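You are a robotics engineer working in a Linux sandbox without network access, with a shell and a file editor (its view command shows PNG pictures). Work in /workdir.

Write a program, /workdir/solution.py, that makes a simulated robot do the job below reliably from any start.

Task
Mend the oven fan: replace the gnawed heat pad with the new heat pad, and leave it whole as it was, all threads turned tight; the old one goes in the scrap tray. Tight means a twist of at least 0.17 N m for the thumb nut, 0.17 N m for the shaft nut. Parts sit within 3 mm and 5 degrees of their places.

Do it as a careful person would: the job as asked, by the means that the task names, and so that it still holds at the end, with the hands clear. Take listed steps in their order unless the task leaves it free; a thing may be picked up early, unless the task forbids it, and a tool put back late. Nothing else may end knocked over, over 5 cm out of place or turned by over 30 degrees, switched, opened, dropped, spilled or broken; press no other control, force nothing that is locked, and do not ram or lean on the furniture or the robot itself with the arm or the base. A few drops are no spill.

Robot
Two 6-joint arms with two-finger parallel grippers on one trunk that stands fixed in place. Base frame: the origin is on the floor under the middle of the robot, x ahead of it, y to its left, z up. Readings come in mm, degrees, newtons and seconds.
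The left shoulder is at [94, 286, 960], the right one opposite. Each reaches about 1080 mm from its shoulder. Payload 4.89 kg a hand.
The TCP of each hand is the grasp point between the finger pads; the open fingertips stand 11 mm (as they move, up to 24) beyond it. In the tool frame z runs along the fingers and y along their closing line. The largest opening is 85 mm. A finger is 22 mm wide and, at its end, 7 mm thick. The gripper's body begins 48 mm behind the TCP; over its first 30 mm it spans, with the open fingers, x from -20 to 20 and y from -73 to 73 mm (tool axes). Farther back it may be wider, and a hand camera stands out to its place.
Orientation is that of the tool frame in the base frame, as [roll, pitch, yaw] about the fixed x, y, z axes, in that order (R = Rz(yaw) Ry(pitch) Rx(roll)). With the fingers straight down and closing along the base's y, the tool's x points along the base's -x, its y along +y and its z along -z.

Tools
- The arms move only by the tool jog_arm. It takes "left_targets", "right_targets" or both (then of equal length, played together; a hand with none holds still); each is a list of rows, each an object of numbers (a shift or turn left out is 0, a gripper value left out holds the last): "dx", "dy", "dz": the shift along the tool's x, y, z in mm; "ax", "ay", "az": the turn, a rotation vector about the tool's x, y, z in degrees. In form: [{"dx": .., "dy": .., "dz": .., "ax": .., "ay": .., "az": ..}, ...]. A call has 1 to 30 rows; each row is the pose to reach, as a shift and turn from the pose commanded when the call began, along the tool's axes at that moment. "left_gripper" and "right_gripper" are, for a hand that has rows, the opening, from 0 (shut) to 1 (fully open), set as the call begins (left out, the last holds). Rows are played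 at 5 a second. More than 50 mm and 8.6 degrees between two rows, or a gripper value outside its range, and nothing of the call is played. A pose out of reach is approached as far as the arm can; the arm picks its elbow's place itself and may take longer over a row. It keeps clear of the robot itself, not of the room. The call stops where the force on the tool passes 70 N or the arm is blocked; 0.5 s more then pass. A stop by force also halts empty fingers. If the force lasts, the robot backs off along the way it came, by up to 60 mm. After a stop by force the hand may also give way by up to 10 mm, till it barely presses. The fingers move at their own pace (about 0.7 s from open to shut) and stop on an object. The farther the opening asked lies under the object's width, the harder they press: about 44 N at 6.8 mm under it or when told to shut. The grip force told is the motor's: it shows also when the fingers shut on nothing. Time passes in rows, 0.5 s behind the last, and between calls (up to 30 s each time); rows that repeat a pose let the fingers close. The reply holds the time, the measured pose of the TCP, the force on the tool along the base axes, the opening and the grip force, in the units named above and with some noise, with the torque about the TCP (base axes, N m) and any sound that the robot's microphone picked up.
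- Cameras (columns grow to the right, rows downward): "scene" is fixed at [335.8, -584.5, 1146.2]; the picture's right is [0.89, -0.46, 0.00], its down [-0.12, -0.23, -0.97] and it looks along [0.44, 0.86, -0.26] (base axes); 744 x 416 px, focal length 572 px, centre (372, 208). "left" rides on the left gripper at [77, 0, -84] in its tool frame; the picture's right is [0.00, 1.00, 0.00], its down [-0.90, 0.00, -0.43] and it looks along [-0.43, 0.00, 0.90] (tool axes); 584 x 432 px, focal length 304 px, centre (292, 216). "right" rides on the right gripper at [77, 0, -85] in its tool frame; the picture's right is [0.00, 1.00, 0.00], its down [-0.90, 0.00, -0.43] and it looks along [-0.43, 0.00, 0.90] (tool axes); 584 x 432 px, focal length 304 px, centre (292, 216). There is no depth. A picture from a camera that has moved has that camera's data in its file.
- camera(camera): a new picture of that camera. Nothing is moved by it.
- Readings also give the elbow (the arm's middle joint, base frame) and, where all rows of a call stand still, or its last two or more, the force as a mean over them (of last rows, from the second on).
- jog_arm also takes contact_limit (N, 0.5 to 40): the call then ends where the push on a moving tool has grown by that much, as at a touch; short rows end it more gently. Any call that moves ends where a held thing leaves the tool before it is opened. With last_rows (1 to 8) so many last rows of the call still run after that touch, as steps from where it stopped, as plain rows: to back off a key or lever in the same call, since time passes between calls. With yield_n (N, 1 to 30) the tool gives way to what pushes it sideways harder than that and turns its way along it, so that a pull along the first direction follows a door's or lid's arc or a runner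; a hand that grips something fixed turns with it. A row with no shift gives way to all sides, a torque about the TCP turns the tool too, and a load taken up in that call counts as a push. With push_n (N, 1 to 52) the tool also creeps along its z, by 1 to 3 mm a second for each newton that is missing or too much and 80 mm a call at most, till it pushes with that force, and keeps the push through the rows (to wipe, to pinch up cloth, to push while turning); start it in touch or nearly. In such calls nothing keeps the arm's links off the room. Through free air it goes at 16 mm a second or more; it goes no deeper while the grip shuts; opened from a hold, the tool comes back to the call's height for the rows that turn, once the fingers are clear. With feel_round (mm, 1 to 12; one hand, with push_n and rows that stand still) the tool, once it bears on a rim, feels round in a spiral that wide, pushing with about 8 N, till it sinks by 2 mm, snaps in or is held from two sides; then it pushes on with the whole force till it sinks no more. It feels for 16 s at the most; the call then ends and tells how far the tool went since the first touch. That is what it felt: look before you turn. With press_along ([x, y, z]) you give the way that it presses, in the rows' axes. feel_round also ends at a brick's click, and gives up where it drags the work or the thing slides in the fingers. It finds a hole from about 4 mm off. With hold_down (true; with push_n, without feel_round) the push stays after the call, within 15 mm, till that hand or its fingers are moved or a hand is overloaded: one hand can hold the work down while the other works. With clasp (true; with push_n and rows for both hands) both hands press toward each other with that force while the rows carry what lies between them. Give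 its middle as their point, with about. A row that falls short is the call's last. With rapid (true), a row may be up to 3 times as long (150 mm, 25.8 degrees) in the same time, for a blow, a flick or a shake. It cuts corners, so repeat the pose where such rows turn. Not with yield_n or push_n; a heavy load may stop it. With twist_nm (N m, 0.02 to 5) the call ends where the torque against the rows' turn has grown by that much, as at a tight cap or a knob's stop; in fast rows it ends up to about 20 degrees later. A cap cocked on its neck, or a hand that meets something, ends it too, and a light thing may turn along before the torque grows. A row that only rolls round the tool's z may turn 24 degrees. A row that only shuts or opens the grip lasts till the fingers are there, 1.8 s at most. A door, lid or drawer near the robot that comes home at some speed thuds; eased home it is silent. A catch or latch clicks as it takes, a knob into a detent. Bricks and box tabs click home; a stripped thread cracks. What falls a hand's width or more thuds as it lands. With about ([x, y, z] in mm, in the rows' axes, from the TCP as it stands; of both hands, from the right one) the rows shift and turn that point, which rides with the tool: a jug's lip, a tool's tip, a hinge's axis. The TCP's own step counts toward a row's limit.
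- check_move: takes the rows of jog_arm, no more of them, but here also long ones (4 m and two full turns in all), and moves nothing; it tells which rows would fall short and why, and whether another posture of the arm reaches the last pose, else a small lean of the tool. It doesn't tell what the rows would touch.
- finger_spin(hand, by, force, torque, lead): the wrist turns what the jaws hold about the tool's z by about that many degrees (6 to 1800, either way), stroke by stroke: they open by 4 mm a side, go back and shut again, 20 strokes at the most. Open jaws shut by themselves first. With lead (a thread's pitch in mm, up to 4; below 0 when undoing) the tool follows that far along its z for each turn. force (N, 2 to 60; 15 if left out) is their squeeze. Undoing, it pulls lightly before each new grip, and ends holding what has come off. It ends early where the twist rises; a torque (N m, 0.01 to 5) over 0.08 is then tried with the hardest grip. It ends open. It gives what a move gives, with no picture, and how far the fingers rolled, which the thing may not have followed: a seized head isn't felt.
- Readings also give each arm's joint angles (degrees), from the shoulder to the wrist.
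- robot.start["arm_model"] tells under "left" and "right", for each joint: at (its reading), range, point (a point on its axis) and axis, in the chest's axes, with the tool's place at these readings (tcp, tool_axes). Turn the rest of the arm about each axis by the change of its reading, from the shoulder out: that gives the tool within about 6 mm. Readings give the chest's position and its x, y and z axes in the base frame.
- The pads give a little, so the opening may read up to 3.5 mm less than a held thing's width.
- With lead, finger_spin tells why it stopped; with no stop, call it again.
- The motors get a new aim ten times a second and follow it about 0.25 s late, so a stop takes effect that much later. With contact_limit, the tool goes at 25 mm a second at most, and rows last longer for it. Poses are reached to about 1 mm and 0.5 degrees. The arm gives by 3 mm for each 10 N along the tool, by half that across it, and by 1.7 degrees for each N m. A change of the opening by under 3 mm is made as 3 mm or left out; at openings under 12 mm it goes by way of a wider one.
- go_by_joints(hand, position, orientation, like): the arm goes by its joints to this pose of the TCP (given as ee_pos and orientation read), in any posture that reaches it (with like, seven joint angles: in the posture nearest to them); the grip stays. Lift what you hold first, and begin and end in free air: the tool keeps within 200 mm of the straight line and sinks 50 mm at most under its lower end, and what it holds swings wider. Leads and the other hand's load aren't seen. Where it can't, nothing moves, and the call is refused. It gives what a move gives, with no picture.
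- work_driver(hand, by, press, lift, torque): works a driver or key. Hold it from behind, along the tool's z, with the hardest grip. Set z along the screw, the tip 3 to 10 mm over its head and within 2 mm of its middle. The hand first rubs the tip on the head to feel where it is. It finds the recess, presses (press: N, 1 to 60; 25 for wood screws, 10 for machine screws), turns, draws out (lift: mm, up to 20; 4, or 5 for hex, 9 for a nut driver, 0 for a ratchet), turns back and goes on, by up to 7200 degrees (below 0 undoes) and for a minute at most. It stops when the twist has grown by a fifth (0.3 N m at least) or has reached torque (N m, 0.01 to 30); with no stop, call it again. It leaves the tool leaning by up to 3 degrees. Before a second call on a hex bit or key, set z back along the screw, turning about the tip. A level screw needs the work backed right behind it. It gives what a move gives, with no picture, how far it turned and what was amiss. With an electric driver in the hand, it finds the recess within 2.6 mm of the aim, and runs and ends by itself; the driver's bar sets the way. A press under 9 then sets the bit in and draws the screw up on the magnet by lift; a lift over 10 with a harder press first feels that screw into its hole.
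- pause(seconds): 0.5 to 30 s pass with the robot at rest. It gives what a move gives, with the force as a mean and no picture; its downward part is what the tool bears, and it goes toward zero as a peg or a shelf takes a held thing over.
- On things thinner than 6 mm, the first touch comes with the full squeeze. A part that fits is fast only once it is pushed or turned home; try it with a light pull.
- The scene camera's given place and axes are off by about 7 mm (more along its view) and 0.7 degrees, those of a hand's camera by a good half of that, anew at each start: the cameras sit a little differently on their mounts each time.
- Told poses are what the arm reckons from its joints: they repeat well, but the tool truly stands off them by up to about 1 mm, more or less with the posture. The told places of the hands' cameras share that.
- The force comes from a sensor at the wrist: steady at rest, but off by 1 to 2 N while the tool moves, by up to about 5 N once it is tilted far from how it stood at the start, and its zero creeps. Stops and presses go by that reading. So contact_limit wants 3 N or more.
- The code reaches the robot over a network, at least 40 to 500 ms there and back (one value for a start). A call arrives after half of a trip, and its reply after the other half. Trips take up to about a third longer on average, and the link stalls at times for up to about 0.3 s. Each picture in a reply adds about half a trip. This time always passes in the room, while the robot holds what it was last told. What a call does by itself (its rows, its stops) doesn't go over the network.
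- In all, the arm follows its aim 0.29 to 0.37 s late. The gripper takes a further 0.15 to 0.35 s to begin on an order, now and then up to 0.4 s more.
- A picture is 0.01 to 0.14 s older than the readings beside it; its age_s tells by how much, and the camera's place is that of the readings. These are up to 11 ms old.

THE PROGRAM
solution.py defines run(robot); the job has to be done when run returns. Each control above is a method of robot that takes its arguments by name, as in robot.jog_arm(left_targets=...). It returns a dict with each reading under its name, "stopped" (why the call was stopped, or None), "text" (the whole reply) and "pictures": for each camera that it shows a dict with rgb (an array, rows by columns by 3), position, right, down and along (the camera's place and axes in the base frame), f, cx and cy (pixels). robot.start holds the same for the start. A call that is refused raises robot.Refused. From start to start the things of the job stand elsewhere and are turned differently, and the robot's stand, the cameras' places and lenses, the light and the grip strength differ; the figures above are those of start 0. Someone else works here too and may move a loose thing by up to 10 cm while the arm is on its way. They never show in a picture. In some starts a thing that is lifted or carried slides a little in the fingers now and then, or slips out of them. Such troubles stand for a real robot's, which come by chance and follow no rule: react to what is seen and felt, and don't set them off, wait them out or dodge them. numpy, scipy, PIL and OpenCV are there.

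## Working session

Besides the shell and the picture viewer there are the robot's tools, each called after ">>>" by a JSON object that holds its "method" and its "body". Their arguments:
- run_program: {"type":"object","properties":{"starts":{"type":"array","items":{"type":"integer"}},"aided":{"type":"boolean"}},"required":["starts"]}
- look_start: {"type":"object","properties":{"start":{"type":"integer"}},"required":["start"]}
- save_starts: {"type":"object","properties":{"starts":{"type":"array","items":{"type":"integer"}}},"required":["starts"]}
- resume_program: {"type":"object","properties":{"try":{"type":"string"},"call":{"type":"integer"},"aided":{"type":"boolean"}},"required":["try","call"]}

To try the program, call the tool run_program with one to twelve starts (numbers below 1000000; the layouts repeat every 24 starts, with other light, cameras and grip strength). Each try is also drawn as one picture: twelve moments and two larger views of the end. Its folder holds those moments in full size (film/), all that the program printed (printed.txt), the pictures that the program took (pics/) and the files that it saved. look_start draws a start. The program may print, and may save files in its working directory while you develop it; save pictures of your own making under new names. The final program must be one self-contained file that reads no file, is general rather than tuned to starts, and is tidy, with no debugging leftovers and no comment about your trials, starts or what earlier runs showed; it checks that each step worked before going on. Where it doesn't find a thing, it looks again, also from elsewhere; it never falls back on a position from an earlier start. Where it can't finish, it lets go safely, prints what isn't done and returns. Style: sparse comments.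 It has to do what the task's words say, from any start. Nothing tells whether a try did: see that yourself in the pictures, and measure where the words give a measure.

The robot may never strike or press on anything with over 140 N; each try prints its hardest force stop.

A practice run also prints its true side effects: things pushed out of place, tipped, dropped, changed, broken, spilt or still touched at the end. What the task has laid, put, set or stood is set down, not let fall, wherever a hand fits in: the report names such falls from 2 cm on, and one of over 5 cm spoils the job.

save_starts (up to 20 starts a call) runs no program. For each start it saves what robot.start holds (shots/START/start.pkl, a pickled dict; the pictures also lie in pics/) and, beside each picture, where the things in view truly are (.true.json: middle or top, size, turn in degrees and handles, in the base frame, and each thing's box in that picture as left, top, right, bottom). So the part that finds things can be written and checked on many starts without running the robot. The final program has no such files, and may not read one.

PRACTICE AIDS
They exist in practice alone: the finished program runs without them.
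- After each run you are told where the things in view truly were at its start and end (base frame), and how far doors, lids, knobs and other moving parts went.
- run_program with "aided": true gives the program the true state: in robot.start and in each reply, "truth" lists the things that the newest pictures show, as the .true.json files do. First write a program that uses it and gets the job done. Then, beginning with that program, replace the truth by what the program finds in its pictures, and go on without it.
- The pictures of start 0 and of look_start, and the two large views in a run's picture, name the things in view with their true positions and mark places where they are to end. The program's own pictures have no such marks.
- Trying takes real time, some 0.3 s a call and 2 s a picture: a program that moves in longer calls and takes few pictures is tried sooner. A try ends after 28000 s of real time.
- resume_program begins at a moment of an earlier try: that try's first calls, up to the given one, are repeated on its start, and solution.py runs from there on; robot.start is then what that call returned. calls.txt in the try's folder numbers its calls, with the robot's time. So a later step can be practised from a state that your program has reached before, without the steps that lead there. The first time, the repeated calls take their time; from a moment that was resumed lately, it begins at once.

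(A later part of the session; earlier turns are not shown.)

View /workdir/sheet_scene0.png

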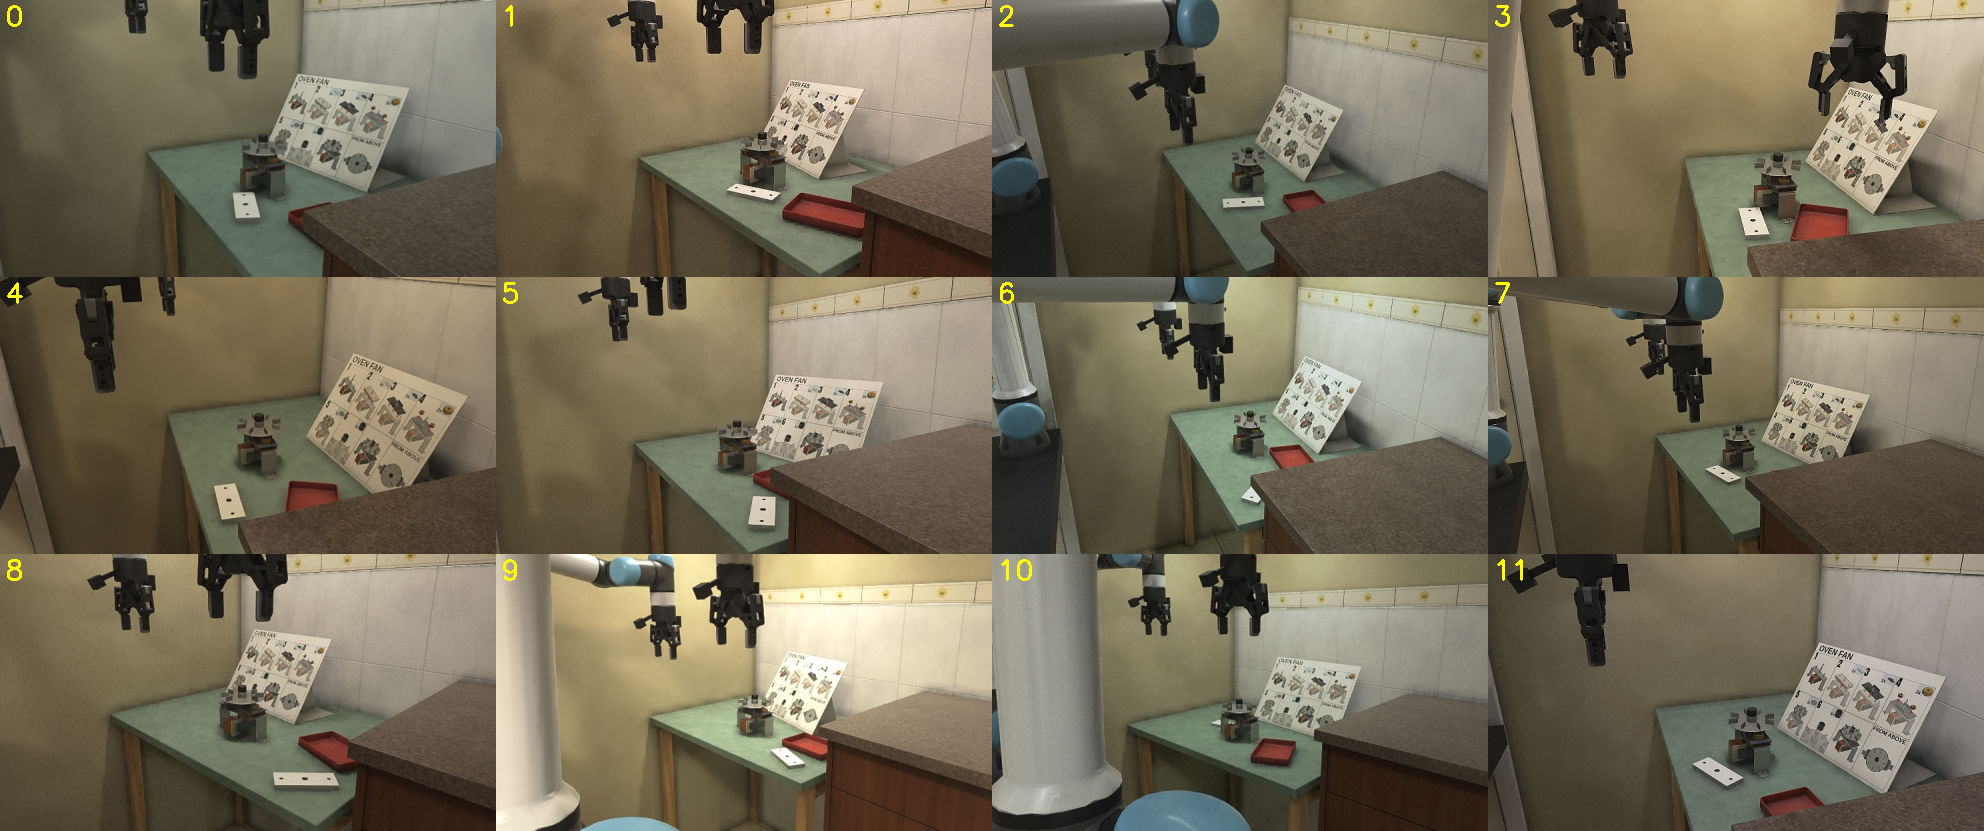

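View /workdir/sheet_left0.png

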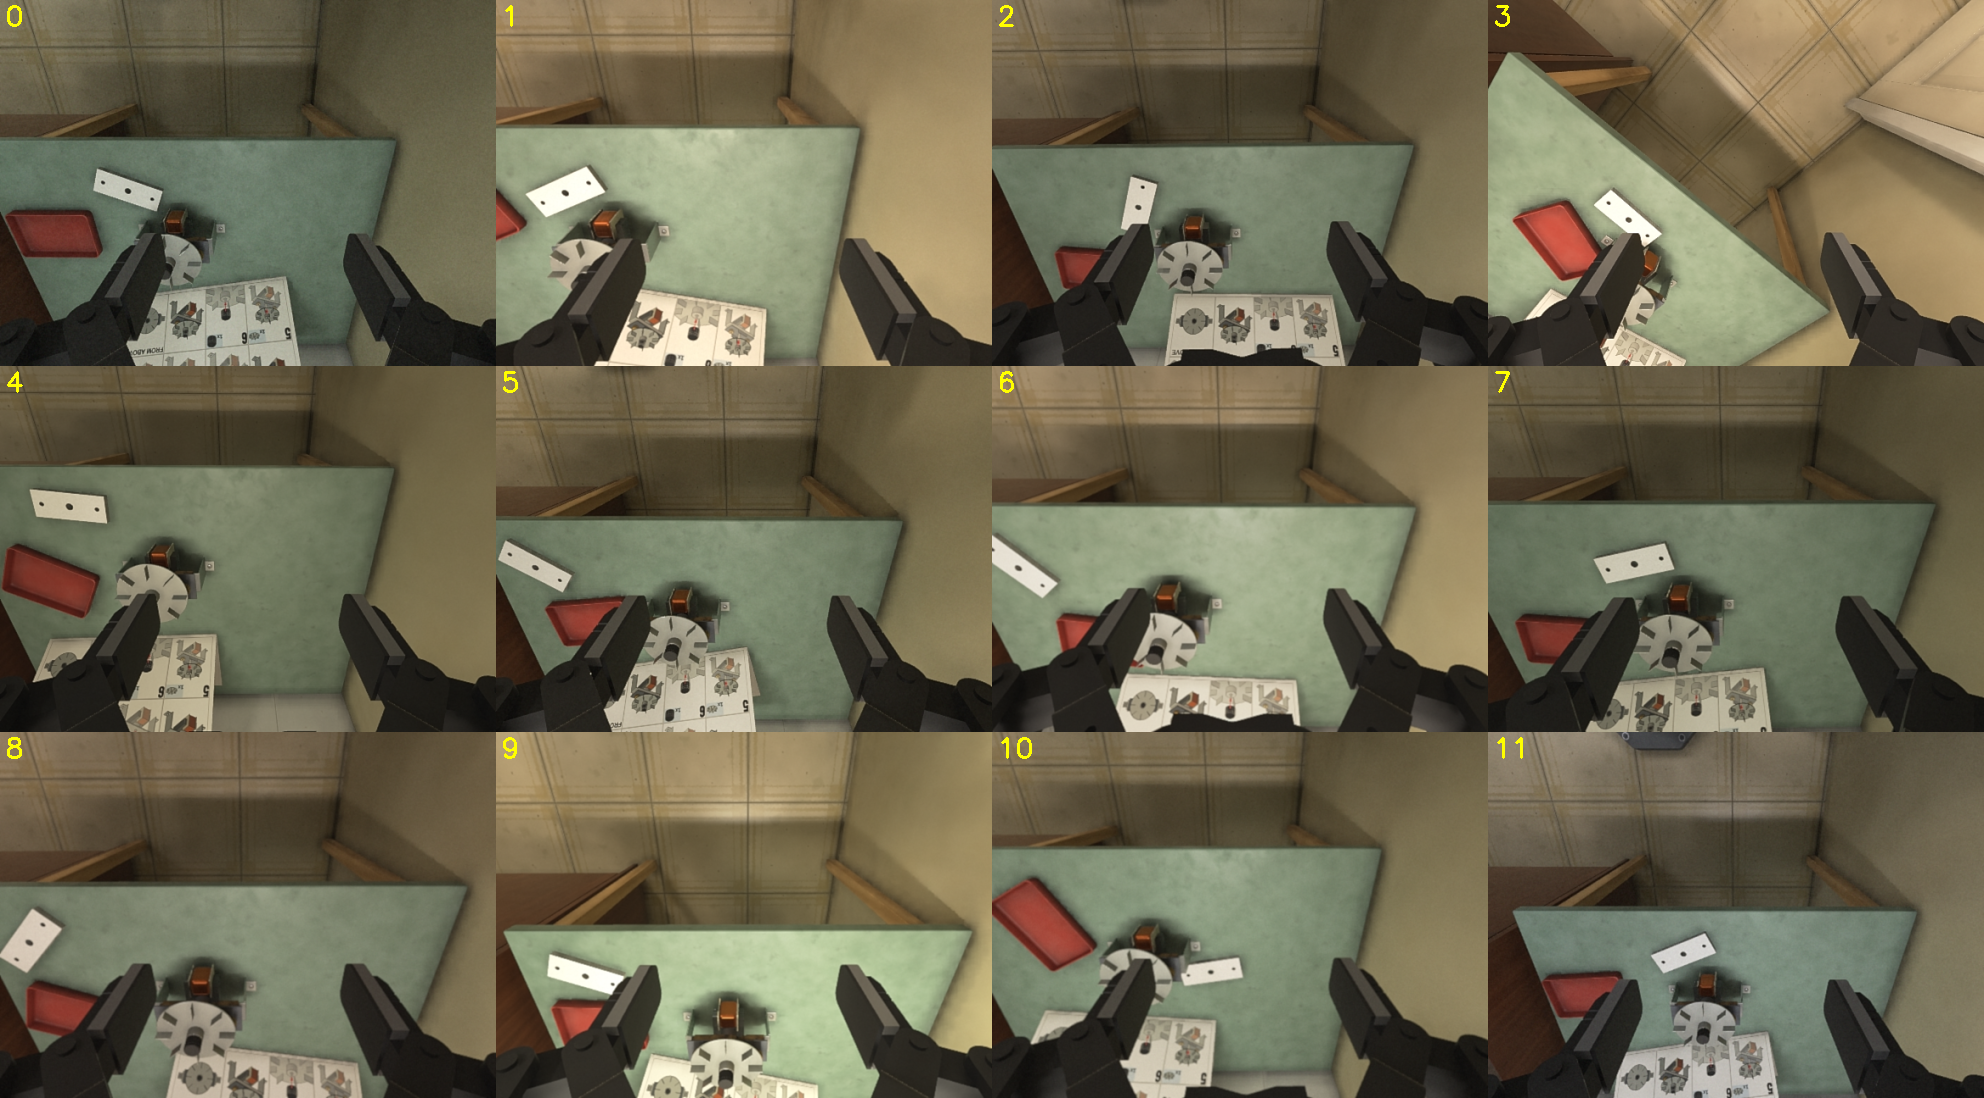

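View /workdir/sheet_left1.png

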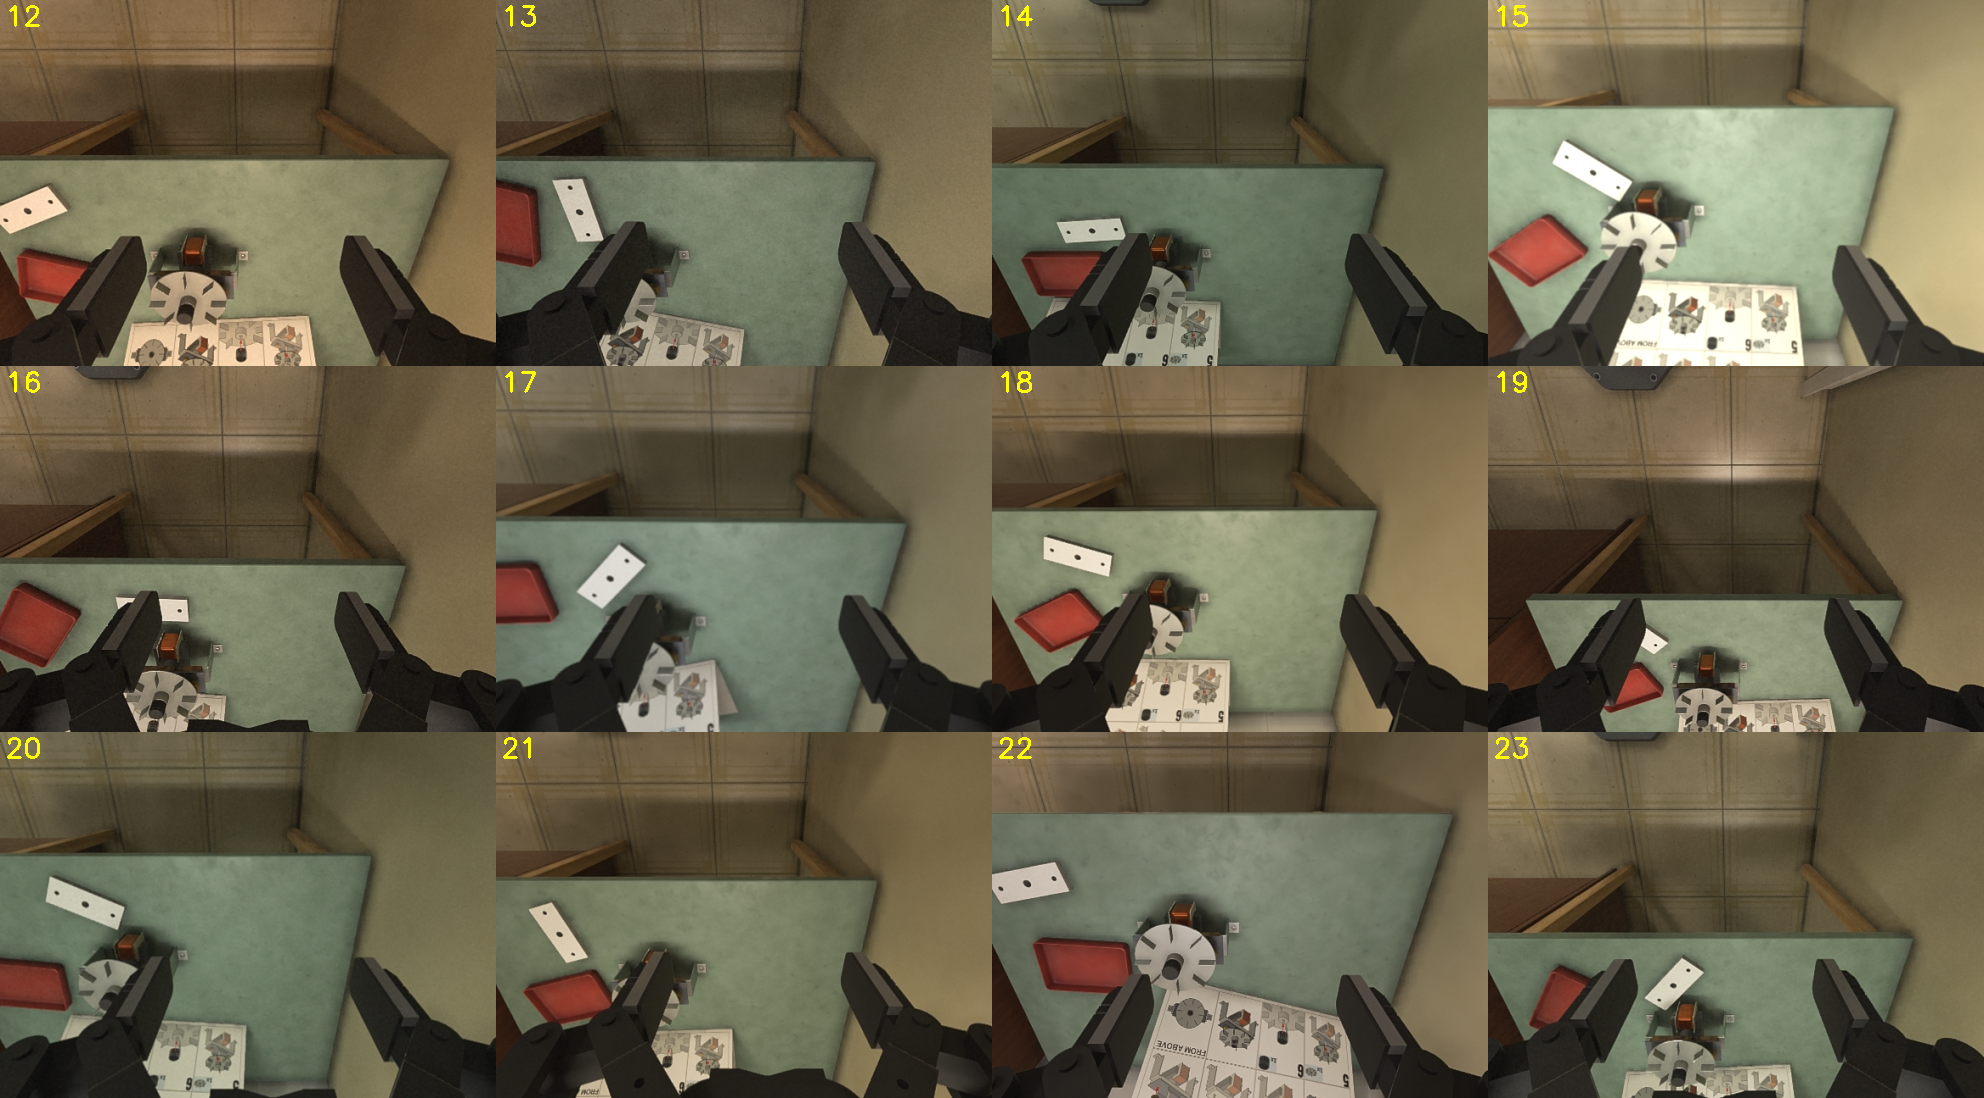

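```bash
cd /workdir; cat > base.py <<'E'
import numpy as np, cv2, pickle
from scipy.spatial.transform import Rotation as Rot

def down(yaw=0.0, tilt=0.0):
    """Fingers down; the camera sits behind the fingers as seen along yaw."""
    return (Rot.from_euler('z', yaw, degrees=True) * Rot.from_euler('y', -tilt, degrees=True)).as_matrix() @ np.diag([-1.0, 1.0, -1.0])

class Arm:
    def __init__(s, robot, hand):
        s.robot, s.hand = robot, hand
        s.take(robot.start)
    def take(s, r):
        s.r = r
        s.p = np.array(r[s.hand + '_ee_pos'], float)
        s.R = Rot.from_euler('xyz', r[s.hand + '_orientation'], degrees=True).as_matrix()
        s.f = np.array(r[s.hand + '_ft_force'], float)
        s.w = r[s.hand + '_width']
        return r
    def rows(s, p, R, step=40, turn=8):
        d = s.R.T @ (np.array(p, float) - s.p)
        a = Rot.from_matrix(s.R.T @ R).as_rotvec(degrees=True)
        n = int(max(1, np.ceil(np.linalg.norm(d) / step), np.ceil(np.linalg.norm(a) / turn)))
        return [dict(zip(('dx', 'dy', 'dz', 'ax', 'ay', 'az'), map(float, np.r_[d, a] * k / n))) for k in range(1, n + 1)]
    def jog(s, rows, grip=None, **kw):
        kw[s.hand + '_targets'] = rows
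        if grip is not None: kw[s.hand + '_gripper'] = float(np.clip(grip / 85, 0, 1))
        return s.take(s.robot.jog_arm(**kw))
    def go(s, p, R=None, grip=None, step=40, **kw):
        R = s.R if R is None else R
        while True:
            rows = s.rows(p, R, step)
            r = s.jog(rows[:30], grip, **kw)
            if len(rows) <= 30 or r['stopped']: return r
    def look(s, name=None):
        r = s.robot.camera(camera=s.hand)
        return r['pictures'][s.hand]
def short(r, h='left'):
    return f"t={r['t']} p={r[h+'_ee_pos']} o={r[h+'_orientation']} f={r[h+'_ft_force']} m={r[h+'_moment']} w={r[h+'_width']} g={r[h+'_grip_force']} stop={r['stopped']}"
def extra(r):
    keys=('t:','left_','right_','chest')
    return ' | '.join(l for l in r['text'].split('\n') if not l.startswith(keys))
E
cat base.py > solution.py; cat >> solution.py <<'E'
def run(robot):
    print([k for k in robot.start], robot.start.get('truth'))
    L = Arm(robot, 'left')
    for p,R in [((800,247,1050),down(0,20)),((880,200,1000),down(0,35)),((880,300,1000),down(0,35)),((880,300,930),down(0,35)),((880,200,930),down(0,35)),((818,247,1000),down(0,0)),((818,247,930),down(0,0)),((770,247,960),down(0,0)),((720,247,900),down(0,0)),((720,247,850),down(0,25)),((720,247,810),down(0,45)),((720,247,950),down(0,0))]:
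        r = L.go(p,R)
        print(short(r), extra(r), list(r), list(r['pictures']))
        r = robot.camera(camera='left')
        print(r['text'], list(r))
E
```

```text
(no output)
```

>>> {"method": "run_program", "body": {"starts": [0], "aided": true}}

```text
start 0: the program ran to its end; ended at 19 s after 24 calls; force stops 0; side effects: none; picture: runs/003_start0/film.png
truly, at the start (base frame, mm): new heat pad middle [715.0, 146.0, 746.0], turned 67.0 degrees; clamp plate middle [818.0, 247.0, 831.0], turned -90.0 degrees; fan impeller middle [818.0, 247.0, 859.0], turned -90.0 degrees; thumb nut middle [818.0, 299.0, 833.0], turned -90.0 degrees; thumb nut middle [818.0, 195.0, 833.0], turned -90.0 degrees; shaft nut middle [818.0, 247.0, 877.0], turned -90.0 degrees; gnawed heat pad middle [818.0, 247.0, 816.0], turned -90.0 degrees; scrap tray top [827.0, -40.0, 744.0], turned -90.0 degrees
truly, at the end (base frame, mm): new heat pad middle [715.0, 146.0, 746.0], turned 67.0 degrees; clamp plate middle [818.0, 247.0, 831.0], turned -90.0 degrees; fan impeller middle [818.0, 247.0, 859.0], turned -90.0 degrees; thumb nut middle [818.0, 195.0, 833.0], turned -90.0 degrees; shaft nut middle [818.0, 247.0, 877.0], turned -90.0 degrees; gnawed heat pad middle [818.0, 247.0, 816.0], turned -90.0 degrees; scrap tray top [827.0, -40.0, 744.0], turned -90.0 degrees; scrap tray middle [827.0, -40.0, 752.0], turned -90.0 degrees; oven fan leaflet middle [1096.0, 306.0, 873.0], turned -80.0 degrees
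w=85.3 g=0.0 stop=None left joints allow a turn about the tool's z of: [170.0, -170.0] ['stopped', 'text', 't', 'left_ee_pos', 'left_orientation', 'left_ft_force', 'left_moment', 'left_width', 'left_grip_force', 'left_joint angles', 'left_elbow', 'right_ee_pos', 'right_orientation', 'right_ft_force', 'right_moment', 'right_width', 'right_grip_force', 'right_joint angles', 'right_elbow', "left joints allow a turn about the tool's z of", 'chest position', 'chest axes', 'truth', 'pictures'] []
taken ['stopped', 'text', 'taken', 'truth', 'pictures']
t=15.0 p=[719.6, 247.8, 850.3] o=[-179.9, 24.7, -179.9] f=[-1.3, 0.3, -0.1] m=[-0.08, -0.2, 0.0] w=85.3 g=0.1 stop=None left joints allow a turn about the tool's z of: [170.0, -170.0] ['stopped', 'text', 't', 'left_ee_pos', 'left_orientation', 'left_ft_force', 'left_moment', 'left_width', 'left_grip_force', 'left_joint angles', 'left_elbow', 'right_ee_pos', 'right_orientation', 'right_ft_force', 'right_moment', 'right_width', 'right_grip_force', 'right_joint angles', 'right_elbow', "left joints allow a turn about the tool's z of", 'chest position', 'chest axes', 'truth', 'pictures'] []
taken ['stopped', 'text', 'taken', 'truth', 'pictures']
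t=16.4 p=[720.7, 246.7, 810.4] o=[-180.0, 45.0, -179.9] f=[-2.6, 0.1, -0.7] m=[-0.05, -0.38, -0.03] w=85.3 g=0.0 stop=None left joints allow a turn about the tool's z of: [170.0, -170.0] ['stopped', 'text', 't', 'left_ee_pos', 'left_orientation', 'left_ft_force', 'left_moment', 'left_width', 'left_grip_force', 'left_joint angles', 'left_elbow', 'right_ee_pos', 'right_orientation', 'right_ft_force', 'right_moment', 'right_width', 'right_grip_force', 'right_joint angles', 'right_elbow', "left joints allow a turn about the tool's z of", 'chest position', 'chest axes', 'truth', 'pictures'] []
taken ['stopped', 'text', 'taken', 'truth', 'pictures']
t=18.5 p=[719.6, 247.1, 950.0] o=[-180.0, 0.2, 179.7] f=[0.1, -0.4, -0.7] m=[0.05, 0.0, -0.02] w=85.3 g=0.1 stop=None left joints allow a turn about the tool's z of: [170.0, -170.0] ['stopped', 'text', 't', 'left_ee_pos', 'left_orientation', 'left_ft_force', 'left_moment', 'left_width', 'left_grip_force', 'left_joint angles', 'left_elbow', 'right_ee_pos', 'right_orientation', 'right_ft_force', 'right_moment', 'right_width', 'right_grip_force', 'right_joint angles', 'right_elbow', "left joints allow a turn about the tool's z of", 'chest position', 'chest axes', 'truth', 'pictures'] []
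taken ['stopped', 'text', 'taken', 'truth', 'pictures']
```

```bash
cd /workdir; ls runs/003_start0 runs/003_start0/pics; cat runs/003_start0/calls.txt | cut -c1-200 | head; cut -c1-200 runs/003_start0/printed.txt; cat > mont.py <<'E'
import sys,cv2,numpy as np,glob
# mont.py out cols scale files...
out,cols,sc=sys.argv[1],int(sys.argv[2]),float(sys.argv[3])
ims=[]
for f in sys.argv[4:]:
    im=cv2.imread(f); im=cv2.resize(im,None,fx=sc,fy=sc,interpolation=cv2.INTER_CUBIC if sc>1 else cv2.INTER_AREA)
    cv2.putText(im,f.split('/')[-1][:-4],(5,18),0,0.55,(0,255,255),1); ims.append(im)
h=max(i.shape[0] for i in ims); w=max(i.shape[1] for i in ims)
ims=[cv2.copyMakeBorder(i,0,h-i.shape[0],0,w-i.shape[1],0) for i in ims]
while len(ims)%cols: ims.append(ims[0]*0)
cv2.imwrite(out,np.vstack([np.hstack(ims[i:i+cols]) for i in range(0,len(ims),cols)]))
E
python3 mont.py m.png 3 1 $(ls runs/003_start0/pics/*left.png | tail -12)
```

```text
runs/003_start0:
calls.txt
film
film.png
pics
printed.txt
solution.py

runs/003_start0/pics:
000_left.json
000_left.png
000_right.json
000_right.png
000_scene.json
000_scene.png
002_left.json
002_left.png
004_left.json
004_left.png
007_left.json
007_left.png
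009_left.json
009_left.png
011_left.json
011_left.png
013_left.json
013_left.png
016_left.json
016_left.png
018_left.json
018_left.png
020_left.json
020_left.png
022_left.json
022_left.png
025_left.json
025_left.png
027_left.json
027_left.png
1 2.3 s jog_arm
2 2.4 s camera
3 3.7 s jog_arm
4 3.8 s camera
5 5.1 s jog_arm
6 5.2 s camera
7 6.3 s jog_arm
8 6.4 s camera
9 7.8 s jog_arm
10 7.8 s camera
['stopped', 'text', 't', 'left_ee_pos', 'left_orientation', 'left_ft_force', 'left_moment', 'left_width', 'left_grip_force', 'left_joint angles', 'left_elbow', 'right_ee_pos', 'right_orientation', 'ri
t=2.3 p=[799.8, 246.6, 1049.6] o=[179.8, 20.1, -179.8] f=[-1.2, 0.2, 0.2] m=[-0.07, -0.18, -0.02] w=85.3 g=0.2 stop=None left joints allow a turn about the tool's z of: [170.0, -170.0] ['stopped', 'te
taken ['stopped', 'text', 'taken', 'truth', 'pictures']
t=3.7 p=[879.1, 200.2, 1000.4] o=[179.9, 34.7, 179.7] f=[-2.3, 0.4, -0.2] m=[-0.1, -0.32, -0.03] w=85.3 g=0.1 stop=None left joints allow a turn about the tool's z of: [180.0, -170.0] ['stopped', 'tex
taken ['stopped', 'text', 'taken', 'truth', 'pictures']
t=5.1 p=[880.7, 300.0, 999.7] o=[-179.7, 35.0, 179.9] f=[-1.9, 0.3, 0.2] m=[-0.06, -0.25, -0.01] w=85.3 g=0.1 stop=None left joints allow a turn about the tool's z of: [170.0, -170.0] ['stopped', 'tex
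taken ['stopped', 'text', 'taken', 'truth', 'pictures']
t=6.3 p=[880.6, 300.0, 929.2] o=[-179.8, 35.0, -179.6] f=[-1.7, 0.2, 0.0] m=[-0.06, -0.23, 0.01] w=85.3 g=0.1 stop=None left joints allow a turn about the tool's z of: [170.0, -170.0] ['stopped', 'tex
taken ['stopped', 'text', 'taken', 'truth', 'pictures']
t=7.8 p=[879.5, 199.8, 930.4] o=[179.7, 35.1, 179.7] f=[-1.9, 0.1, -0.3] m=[-0.05, -0.28, -0.04] w=85.3 g=0.1 stop=None left joints allow a turn about the tool's z of: [180.0, -170.0] ['stopped', 'tex
taken ['stopped', 'text', 'taken', 'truth', 'pictures']
t=9.6 p=[817.8, 246.9, 1000.3] o=[-179.8, 0.1, -179.8] f=[-0.4, -0.2, -0.8] m=[0.03, -0.05, -0.01] w=85.3 g=0.0 stop=None left joints allow a turn about the tool's z of: [170.0, -170.0] ['stopped', 't
taken ['stopped', 'text', 'taken', 'truth', 'pictures']
t=10.9 p=[818.1, 247.0, 929.4] o=[-179.9, -0.1, -179.8] f=[-0.2, -0.2, 0.0] m=[0.02, -0.04, 0.01] w=85.3 g=0.0 stop=None left joints allow a turn about the tool's z of: [170.0, -170.0] ['stopped', 'te
taken ['stopped', 'text', 'taken', 'truth', 'pictures']
t=12.1 p=[770.1, 247.7, 959.4] o=[179.7, 0.2, 179.7] f=[0.0, -0.6, -0.4] m=[0.09, 0.0, -0.01] w=85.3 g=0.1 stop=None left joints allow a turn about the tool's z of: [170.0, -170.0] ['stopped', 'text',
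taken ['stopped', 'text', 'taken', 'truth', 'pictures']
t=13.4 p=[719.7, 246.1, 900.4] o=[-179.9, 0.0, -179.9] f=[0.1, -0.1, -0.1] m=[0.01, 0.01, 0.01] w=85.3 g=0.0 stop=None left joints allow a turn about the tool's z of: [170.0, -170.0] ['stopped', 'text
taken ['stopped', 'text', 'taken', 'truth', 'pictures']
t=15.0 p=[719.6, 247.8, 850.3] o=[-179.9, 24.7, -179.9] f=[-1.3, 0.3, -0.1] m=[-0.08, -0.2, 0.0] w=85.3 g=0.1 stop=None left joints allow a turn about the tool's z of: [170.0, -170.0] ['stopped', 'tex
taken ['stopped', 'text', 'taken', 'truth', 'pictures']
t=16.4 p=[720.7, 246.7, 810.4] o=[-180.0, 45.0, -179.9] f=[-2.6, 0.1, -0.7] m=[-0.05, -0.38, -0.03] w=85.3 g=0.0 stop=None left joints allow a turn about the tool's z of: [170.0, -170.0] ['stopped', '
taken ['stopped', 'text', 'taken', 'truth', 'pictures']
t=18.5 p=[719.6, 247.1, 950.0] o=[-180.0, 0.2, 179.7] f=[0.1, -0.4, -0.7] m=[0.05, 0.0, -0.02] w=85.3 g=0.1 stop=None left joints allow a turn about the tool's z of: [170.0, -170.0] ['stopped', 'text'
taken ['stopped', 'text', 'taken', 'truth', 'pictures']
```

View /workdir/m.png

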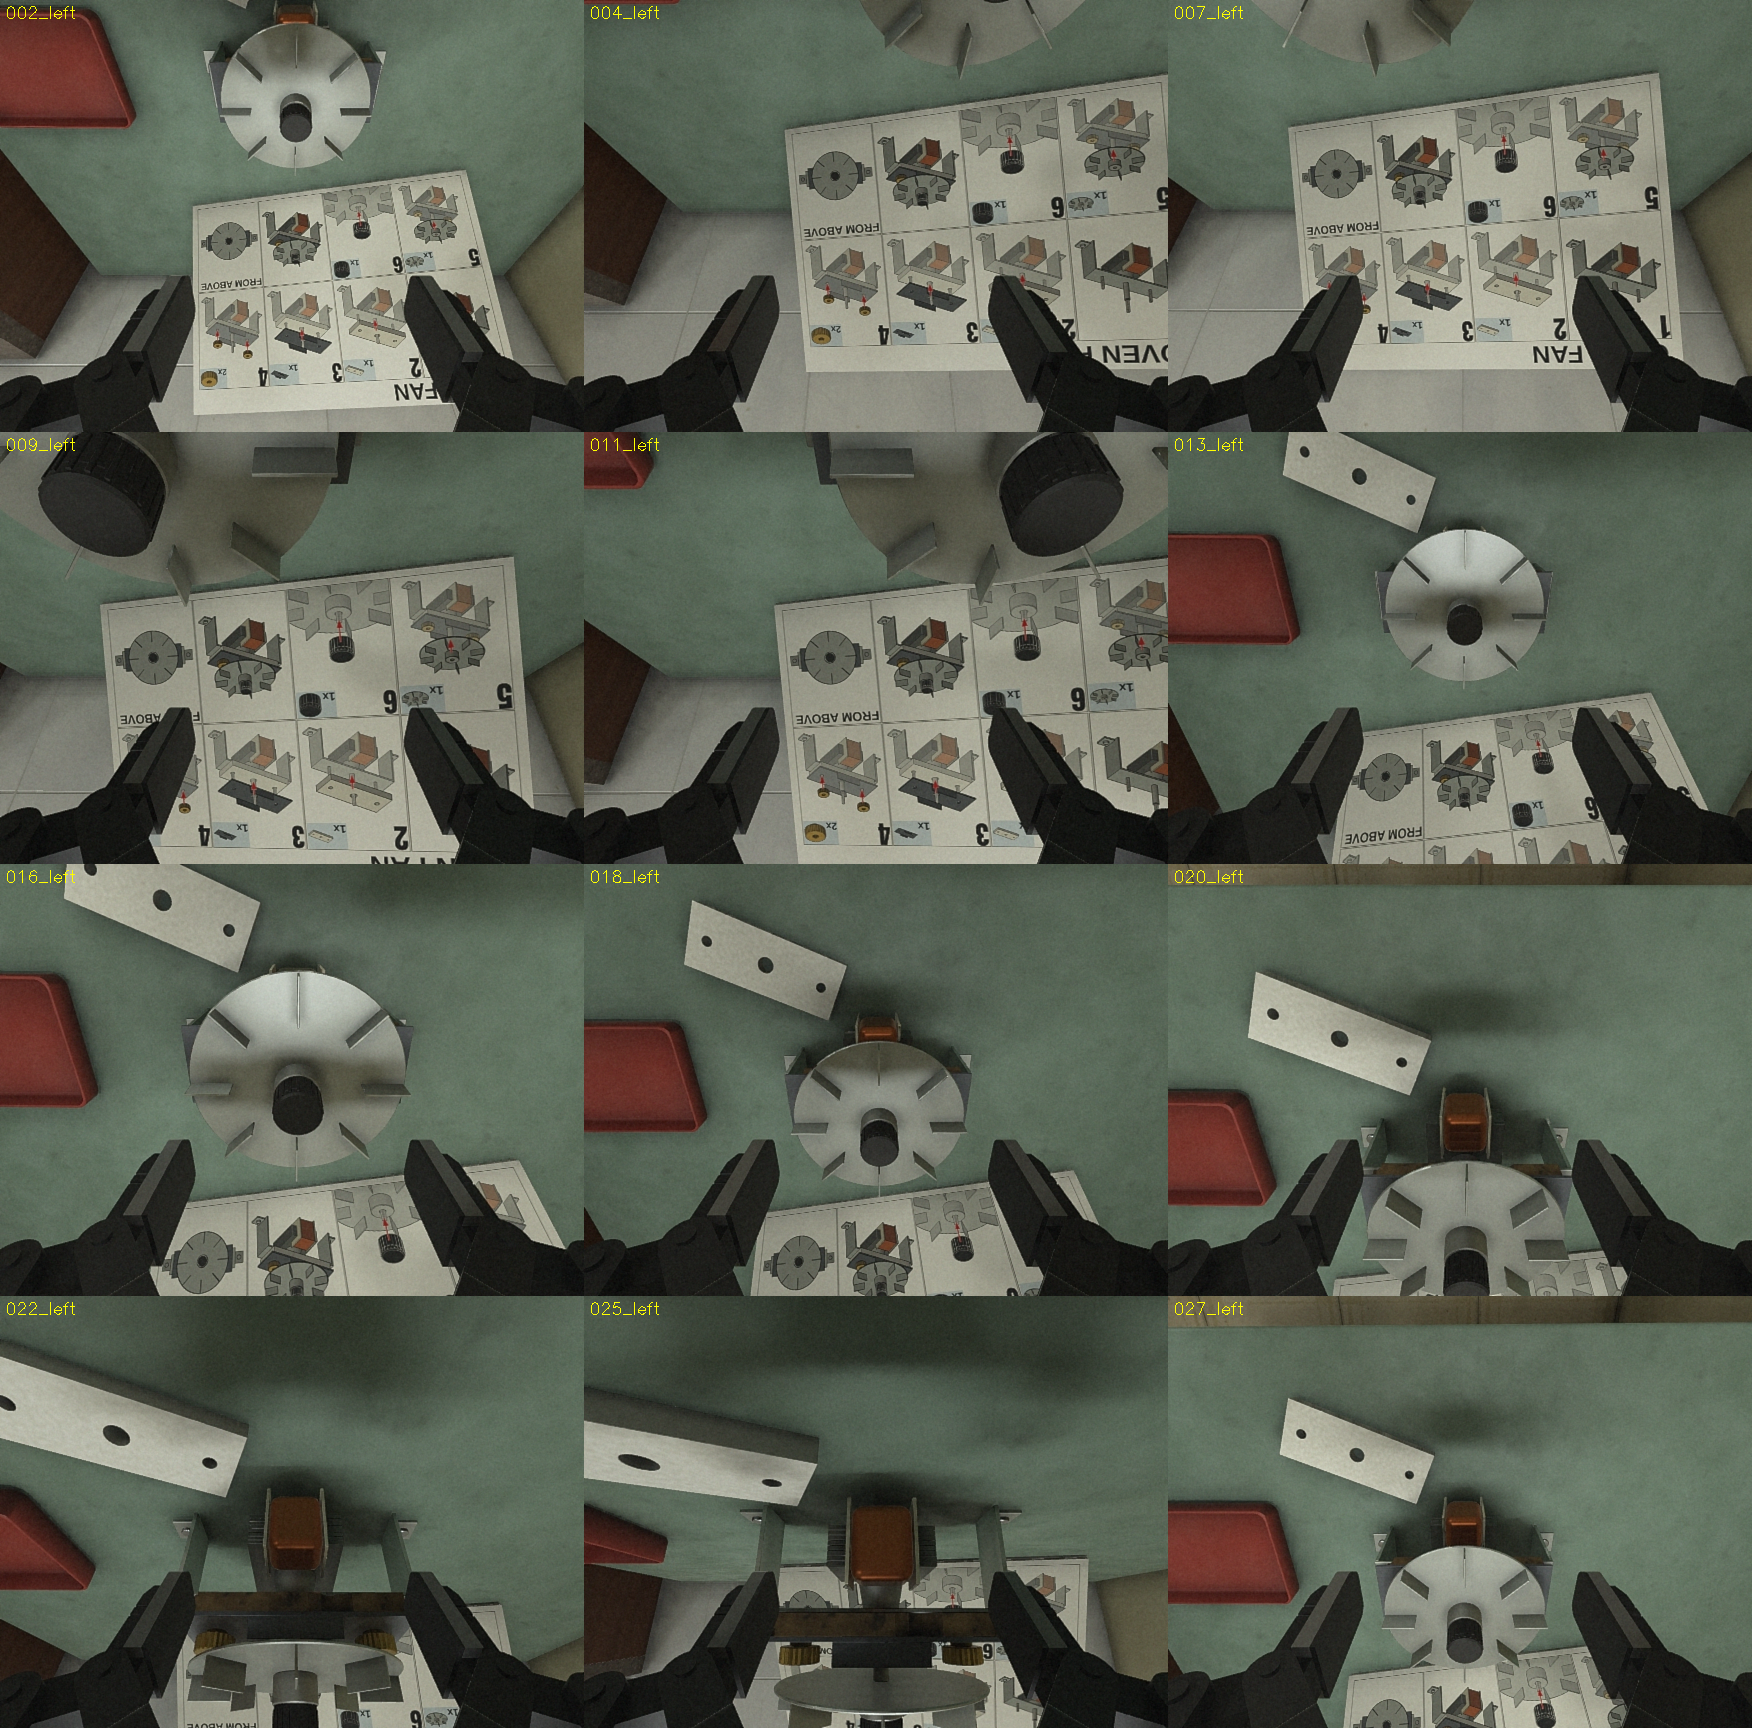

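```bash
cd /workdir; python3 -c "
import cv2,numpy as np
a=cv2.imread('runs/003_start0/pics/009_left.png')[120:432,90:540][::-1,::-1]
b=cv2.imread('runs/003_start0/pics/004_left.png')[70:382,134:584][::-1,::-1]
c=cv2.imread('runs/003_start0/pics/025_left.png')[200:432,70:520][::-1,::-1]
cv2.imwrite('m.png',cv2.resize(np.clip(np.vstack([a,b,c])*1.4,0,255).astype('uint8'),None,fx=2.3,fy=2.3,interpolation=cv2.INTER_CUBIC))"
```

```text
(no output)
```

View /workdir/m.png

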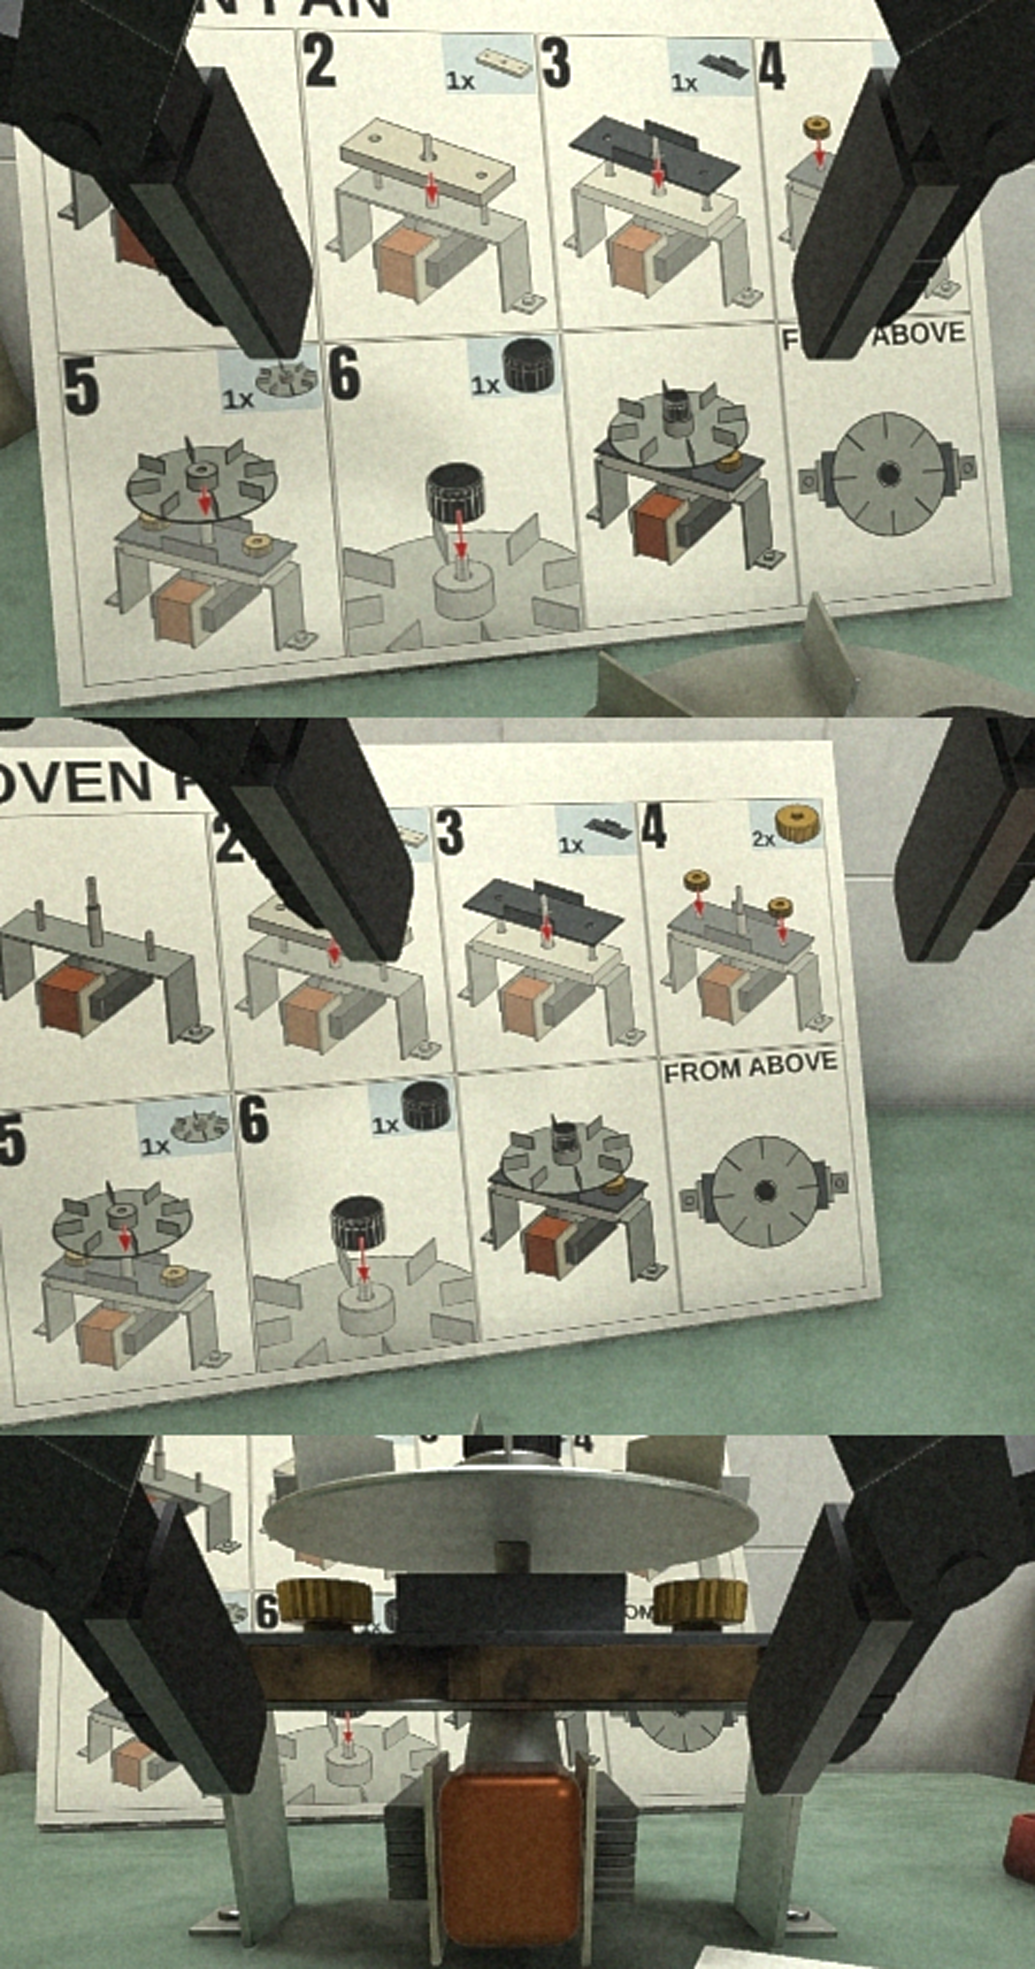

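```bash
cd /workdir; cat base.py > solution.py; cat >> solution.py <<'E'
def tr(robot):
    r=robot.camera(camera='left')
    for t in r['truth']:
        if t['name'] in ('shaft nut','fan impeller'): print('    ',t)
def run(robot):
    L = Arm(robot, 'left')
    def P(tag,r): print(tag, short(r), extra(r))
    P('go',L.go((760,420,950),down(0)))
    P('go',L.go((760,420,790),down(0)))
    for w in (85,70,54,35,25,12,0):
        P('grip',L.go((760,420,775),down(0),grip=w))
        P('grip',L.jog([{}]*4))
        robot.camera(camera='left')
        P('touch',L.go((760,420,740),down(0),step=2,contact_limit=4))
        P('pause',L.take(robot.pause(seconds=0.5)))
        L.go((760,420,775),down(0))
    P('go',L.go((760,420,950),down(0),grip=45))
    P('go',L.go((818,247,950),down(0)))
    P('go',L.go((818,247,896),down(0),contact_limit=6))
    tr(robot)
    P('grip',L.jog([{}]*6,grip=15))
    tr(robot)
    P('spin',L.take(robot.finger_spin(hand='left',by=-360,force=30,torque=0.4,lead=-1.0)))
    tr(robot)
    robot.camera(camera='scene')
E
```

```text
(no output)
```

>>> {"method": "run_program", "body": {"starts": [0], "aided": true}}

```text
start 0: the program ran to its end; ended at 110 s after 53 calls; force stops 0; side effects: none; picture: runs/004_start0/film.png
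truly, at the start (base frame, mm): new heat pad middle [715.0, 146.0, 746.0], turned 67.0 degrees; clamp plate middle [818.0, 247.0, 831.0], turned -90.0 degrees; fan impeller middle [818.0, 247.0, 859.0], turned -90.0 degrees; thumb nut middle [818.0, 299.0, 833.0], turned -90.0 degrees; thumb nut middle [818.0, 195.0, 833.0], turned -90.0 degrees; shaft nut middle [818.0, 247.0, 877.0], turned -90.0 degrees; gnawed heat pad middle [818.0, 247.0, 816.0], turned -90.0 degrees; scrap tray top [827.0, -40.0, 744.0], turned -90.0 degrees
truly, at the end (base frame, mm): new heat pad middle [715.0, 146.0, 746.0], turned 67.0 degrees; clamp plate middle [818.0, 247.0, 831.0], turned -90.0 degrees; fan impeller middle [818.0, 247.0, 859.0], turned -90.0 degrees; thumb nut middle [818.0, 195.0, 833.0], turned -90.0 degrees; shaft nut middle [818.0, 247.0, 878.0], turned -117.0 degrees; gnawed heat pad middle [818.0, 247.0, 816.0], turned -90.0 degrees; scrap tray top [827.0, -40.0, 744.0], turned -90.0 degrees; oven fan leaflet middle [1096.0, 306.0, 873.0], turned -80.0 degrees; scrap tray middle [827.0, -40.0, 752.0], turned -90.0 degrees
g=31.0 stop=None left joints allow a turn about the tool's z of: [160.0, -180.0]
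touch t=56.0 p=[759.8, 419.4, 764.0] o=[180.0, -0.1, 179.9] f=[-0.4, -0.6, 0.7] m=[0.08, -0.04, 0.0] w=0.0 g=31.4 stop=stopped in row 8 (left hand): the force on the tool changed by as much as was asked; the commanded pose now lies on the row's line, as far along as the tool got left joints allow a turn about the tool's z of: [160.0, -180.0] | stopped in row 8 (left hand): the force on the tool changed by as much as was asked; the commanded pose now lies on the row's line, as far along as the tool got
pause t=57.0 p=[759.9, 419.4, 764.0] o=[180.0, -0.1, 179.9] f=[-0.4, -0.3, 0.2] m=[0.04, -0.05, 0.01] w=0.0 g=30.8 stop=None 
go t=59.7 p=[758.5, 419.1, 950.7] o=[180.0, 0.1, -179.6] f=[-0.4, -0.1, -0.7] m=[-0.01, -0.06, -0.01] w=44.5 g=0.0 stop=None left joints allow a turn about the tool's z of: [160.0, -180.0]
go t=62.3 p=[818.1, 247.5, 949.6] o=[179.9, 0.0, 179.9] f=[-0.5, 0.1, -0.2] m=[-0.04, -0.08, -0.01] w=44.5 g=0.0 stop=None left joints allow a turn about the tool's z of: [170.0, -170.0]
go t=66.1 p=[818.6, 246.9, 895.8] o=[179.9, 0.0, 179.9] f=[-0.7, 0.0, 0.1] m=[-0.02, -0.11, 0.02] w=44.5 g=0.0 stop=None left joints allow a turn about the tool's z of: [170.0, -170.0]
     {'name': 'fan impeller', 'centre': [818.0, 247.0, 859.0], 'size': [128.0, 128.0, 18.0], 'yaw': -90.0, 'tilt': 0, 'foot_top_z': [850.0, 868.0]}
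     {'name': 'shaft nut', 'centre': [818.0, 247.0, 877.0], 'size': [25.0, 25.0, 19.0], 'yaw': -90.0, 'tilt': 0, 'foot_top_z': [868.0, 887.0]}
grip t=68.7 p=[818.6, 246.6, 895.8] o=[179.9, 0.0, 179.9] f=[-0.3, -1.3, 0.0] m=[-0.28, -0.08, 0.01] w=24.8 g=41.5 stop=None left joints allow a turn about the tool's z of: [170.0, -170.0]
     {'name': 'fan impeller', 'centre': [818.0, 247.0, 859.0], 'size': [128.0, 128.0, 18.0], 'yaw': -90.0, 'tilt': 0, 'foot_top_z': [850.0, 868.0]}
     {'name': 'shaft nut', 'centre': [818.0, 247.0, 877.0], 'size': [25.0, 25.0, 19.0], 'yaw': -90.0, 'tilt': 0, 'foot_top_z': [868.0, 887.0]}
spin t=109.7 p=[817.9, 246.6, 897.3] o=[179.9, 0.4, 179.8] f=[-0.4, 0.1, -0.1] m=[-0.01, -0.08, -0.01] w=37.1 g=0.1 stop=None fingers rolled: -360.0 | strokes: 4
     {'name': 'fan impeller', 'centre': [818.0, 247.0, 859.0], 'size': [128.0, 128.0, 18.0], 'yaw': -90.0, 'tilt': 0, 'foot_top_z': [850.0, 868.0]}
     {'name': 'shaft nut', 'centre': [818.0, 247.0, 878.0], 'size': [25.0, 25.0, 19.0], 'yaw': -117.0, 'tilt': 0, 'foot_top_z': [869.0, 888.0]}
```

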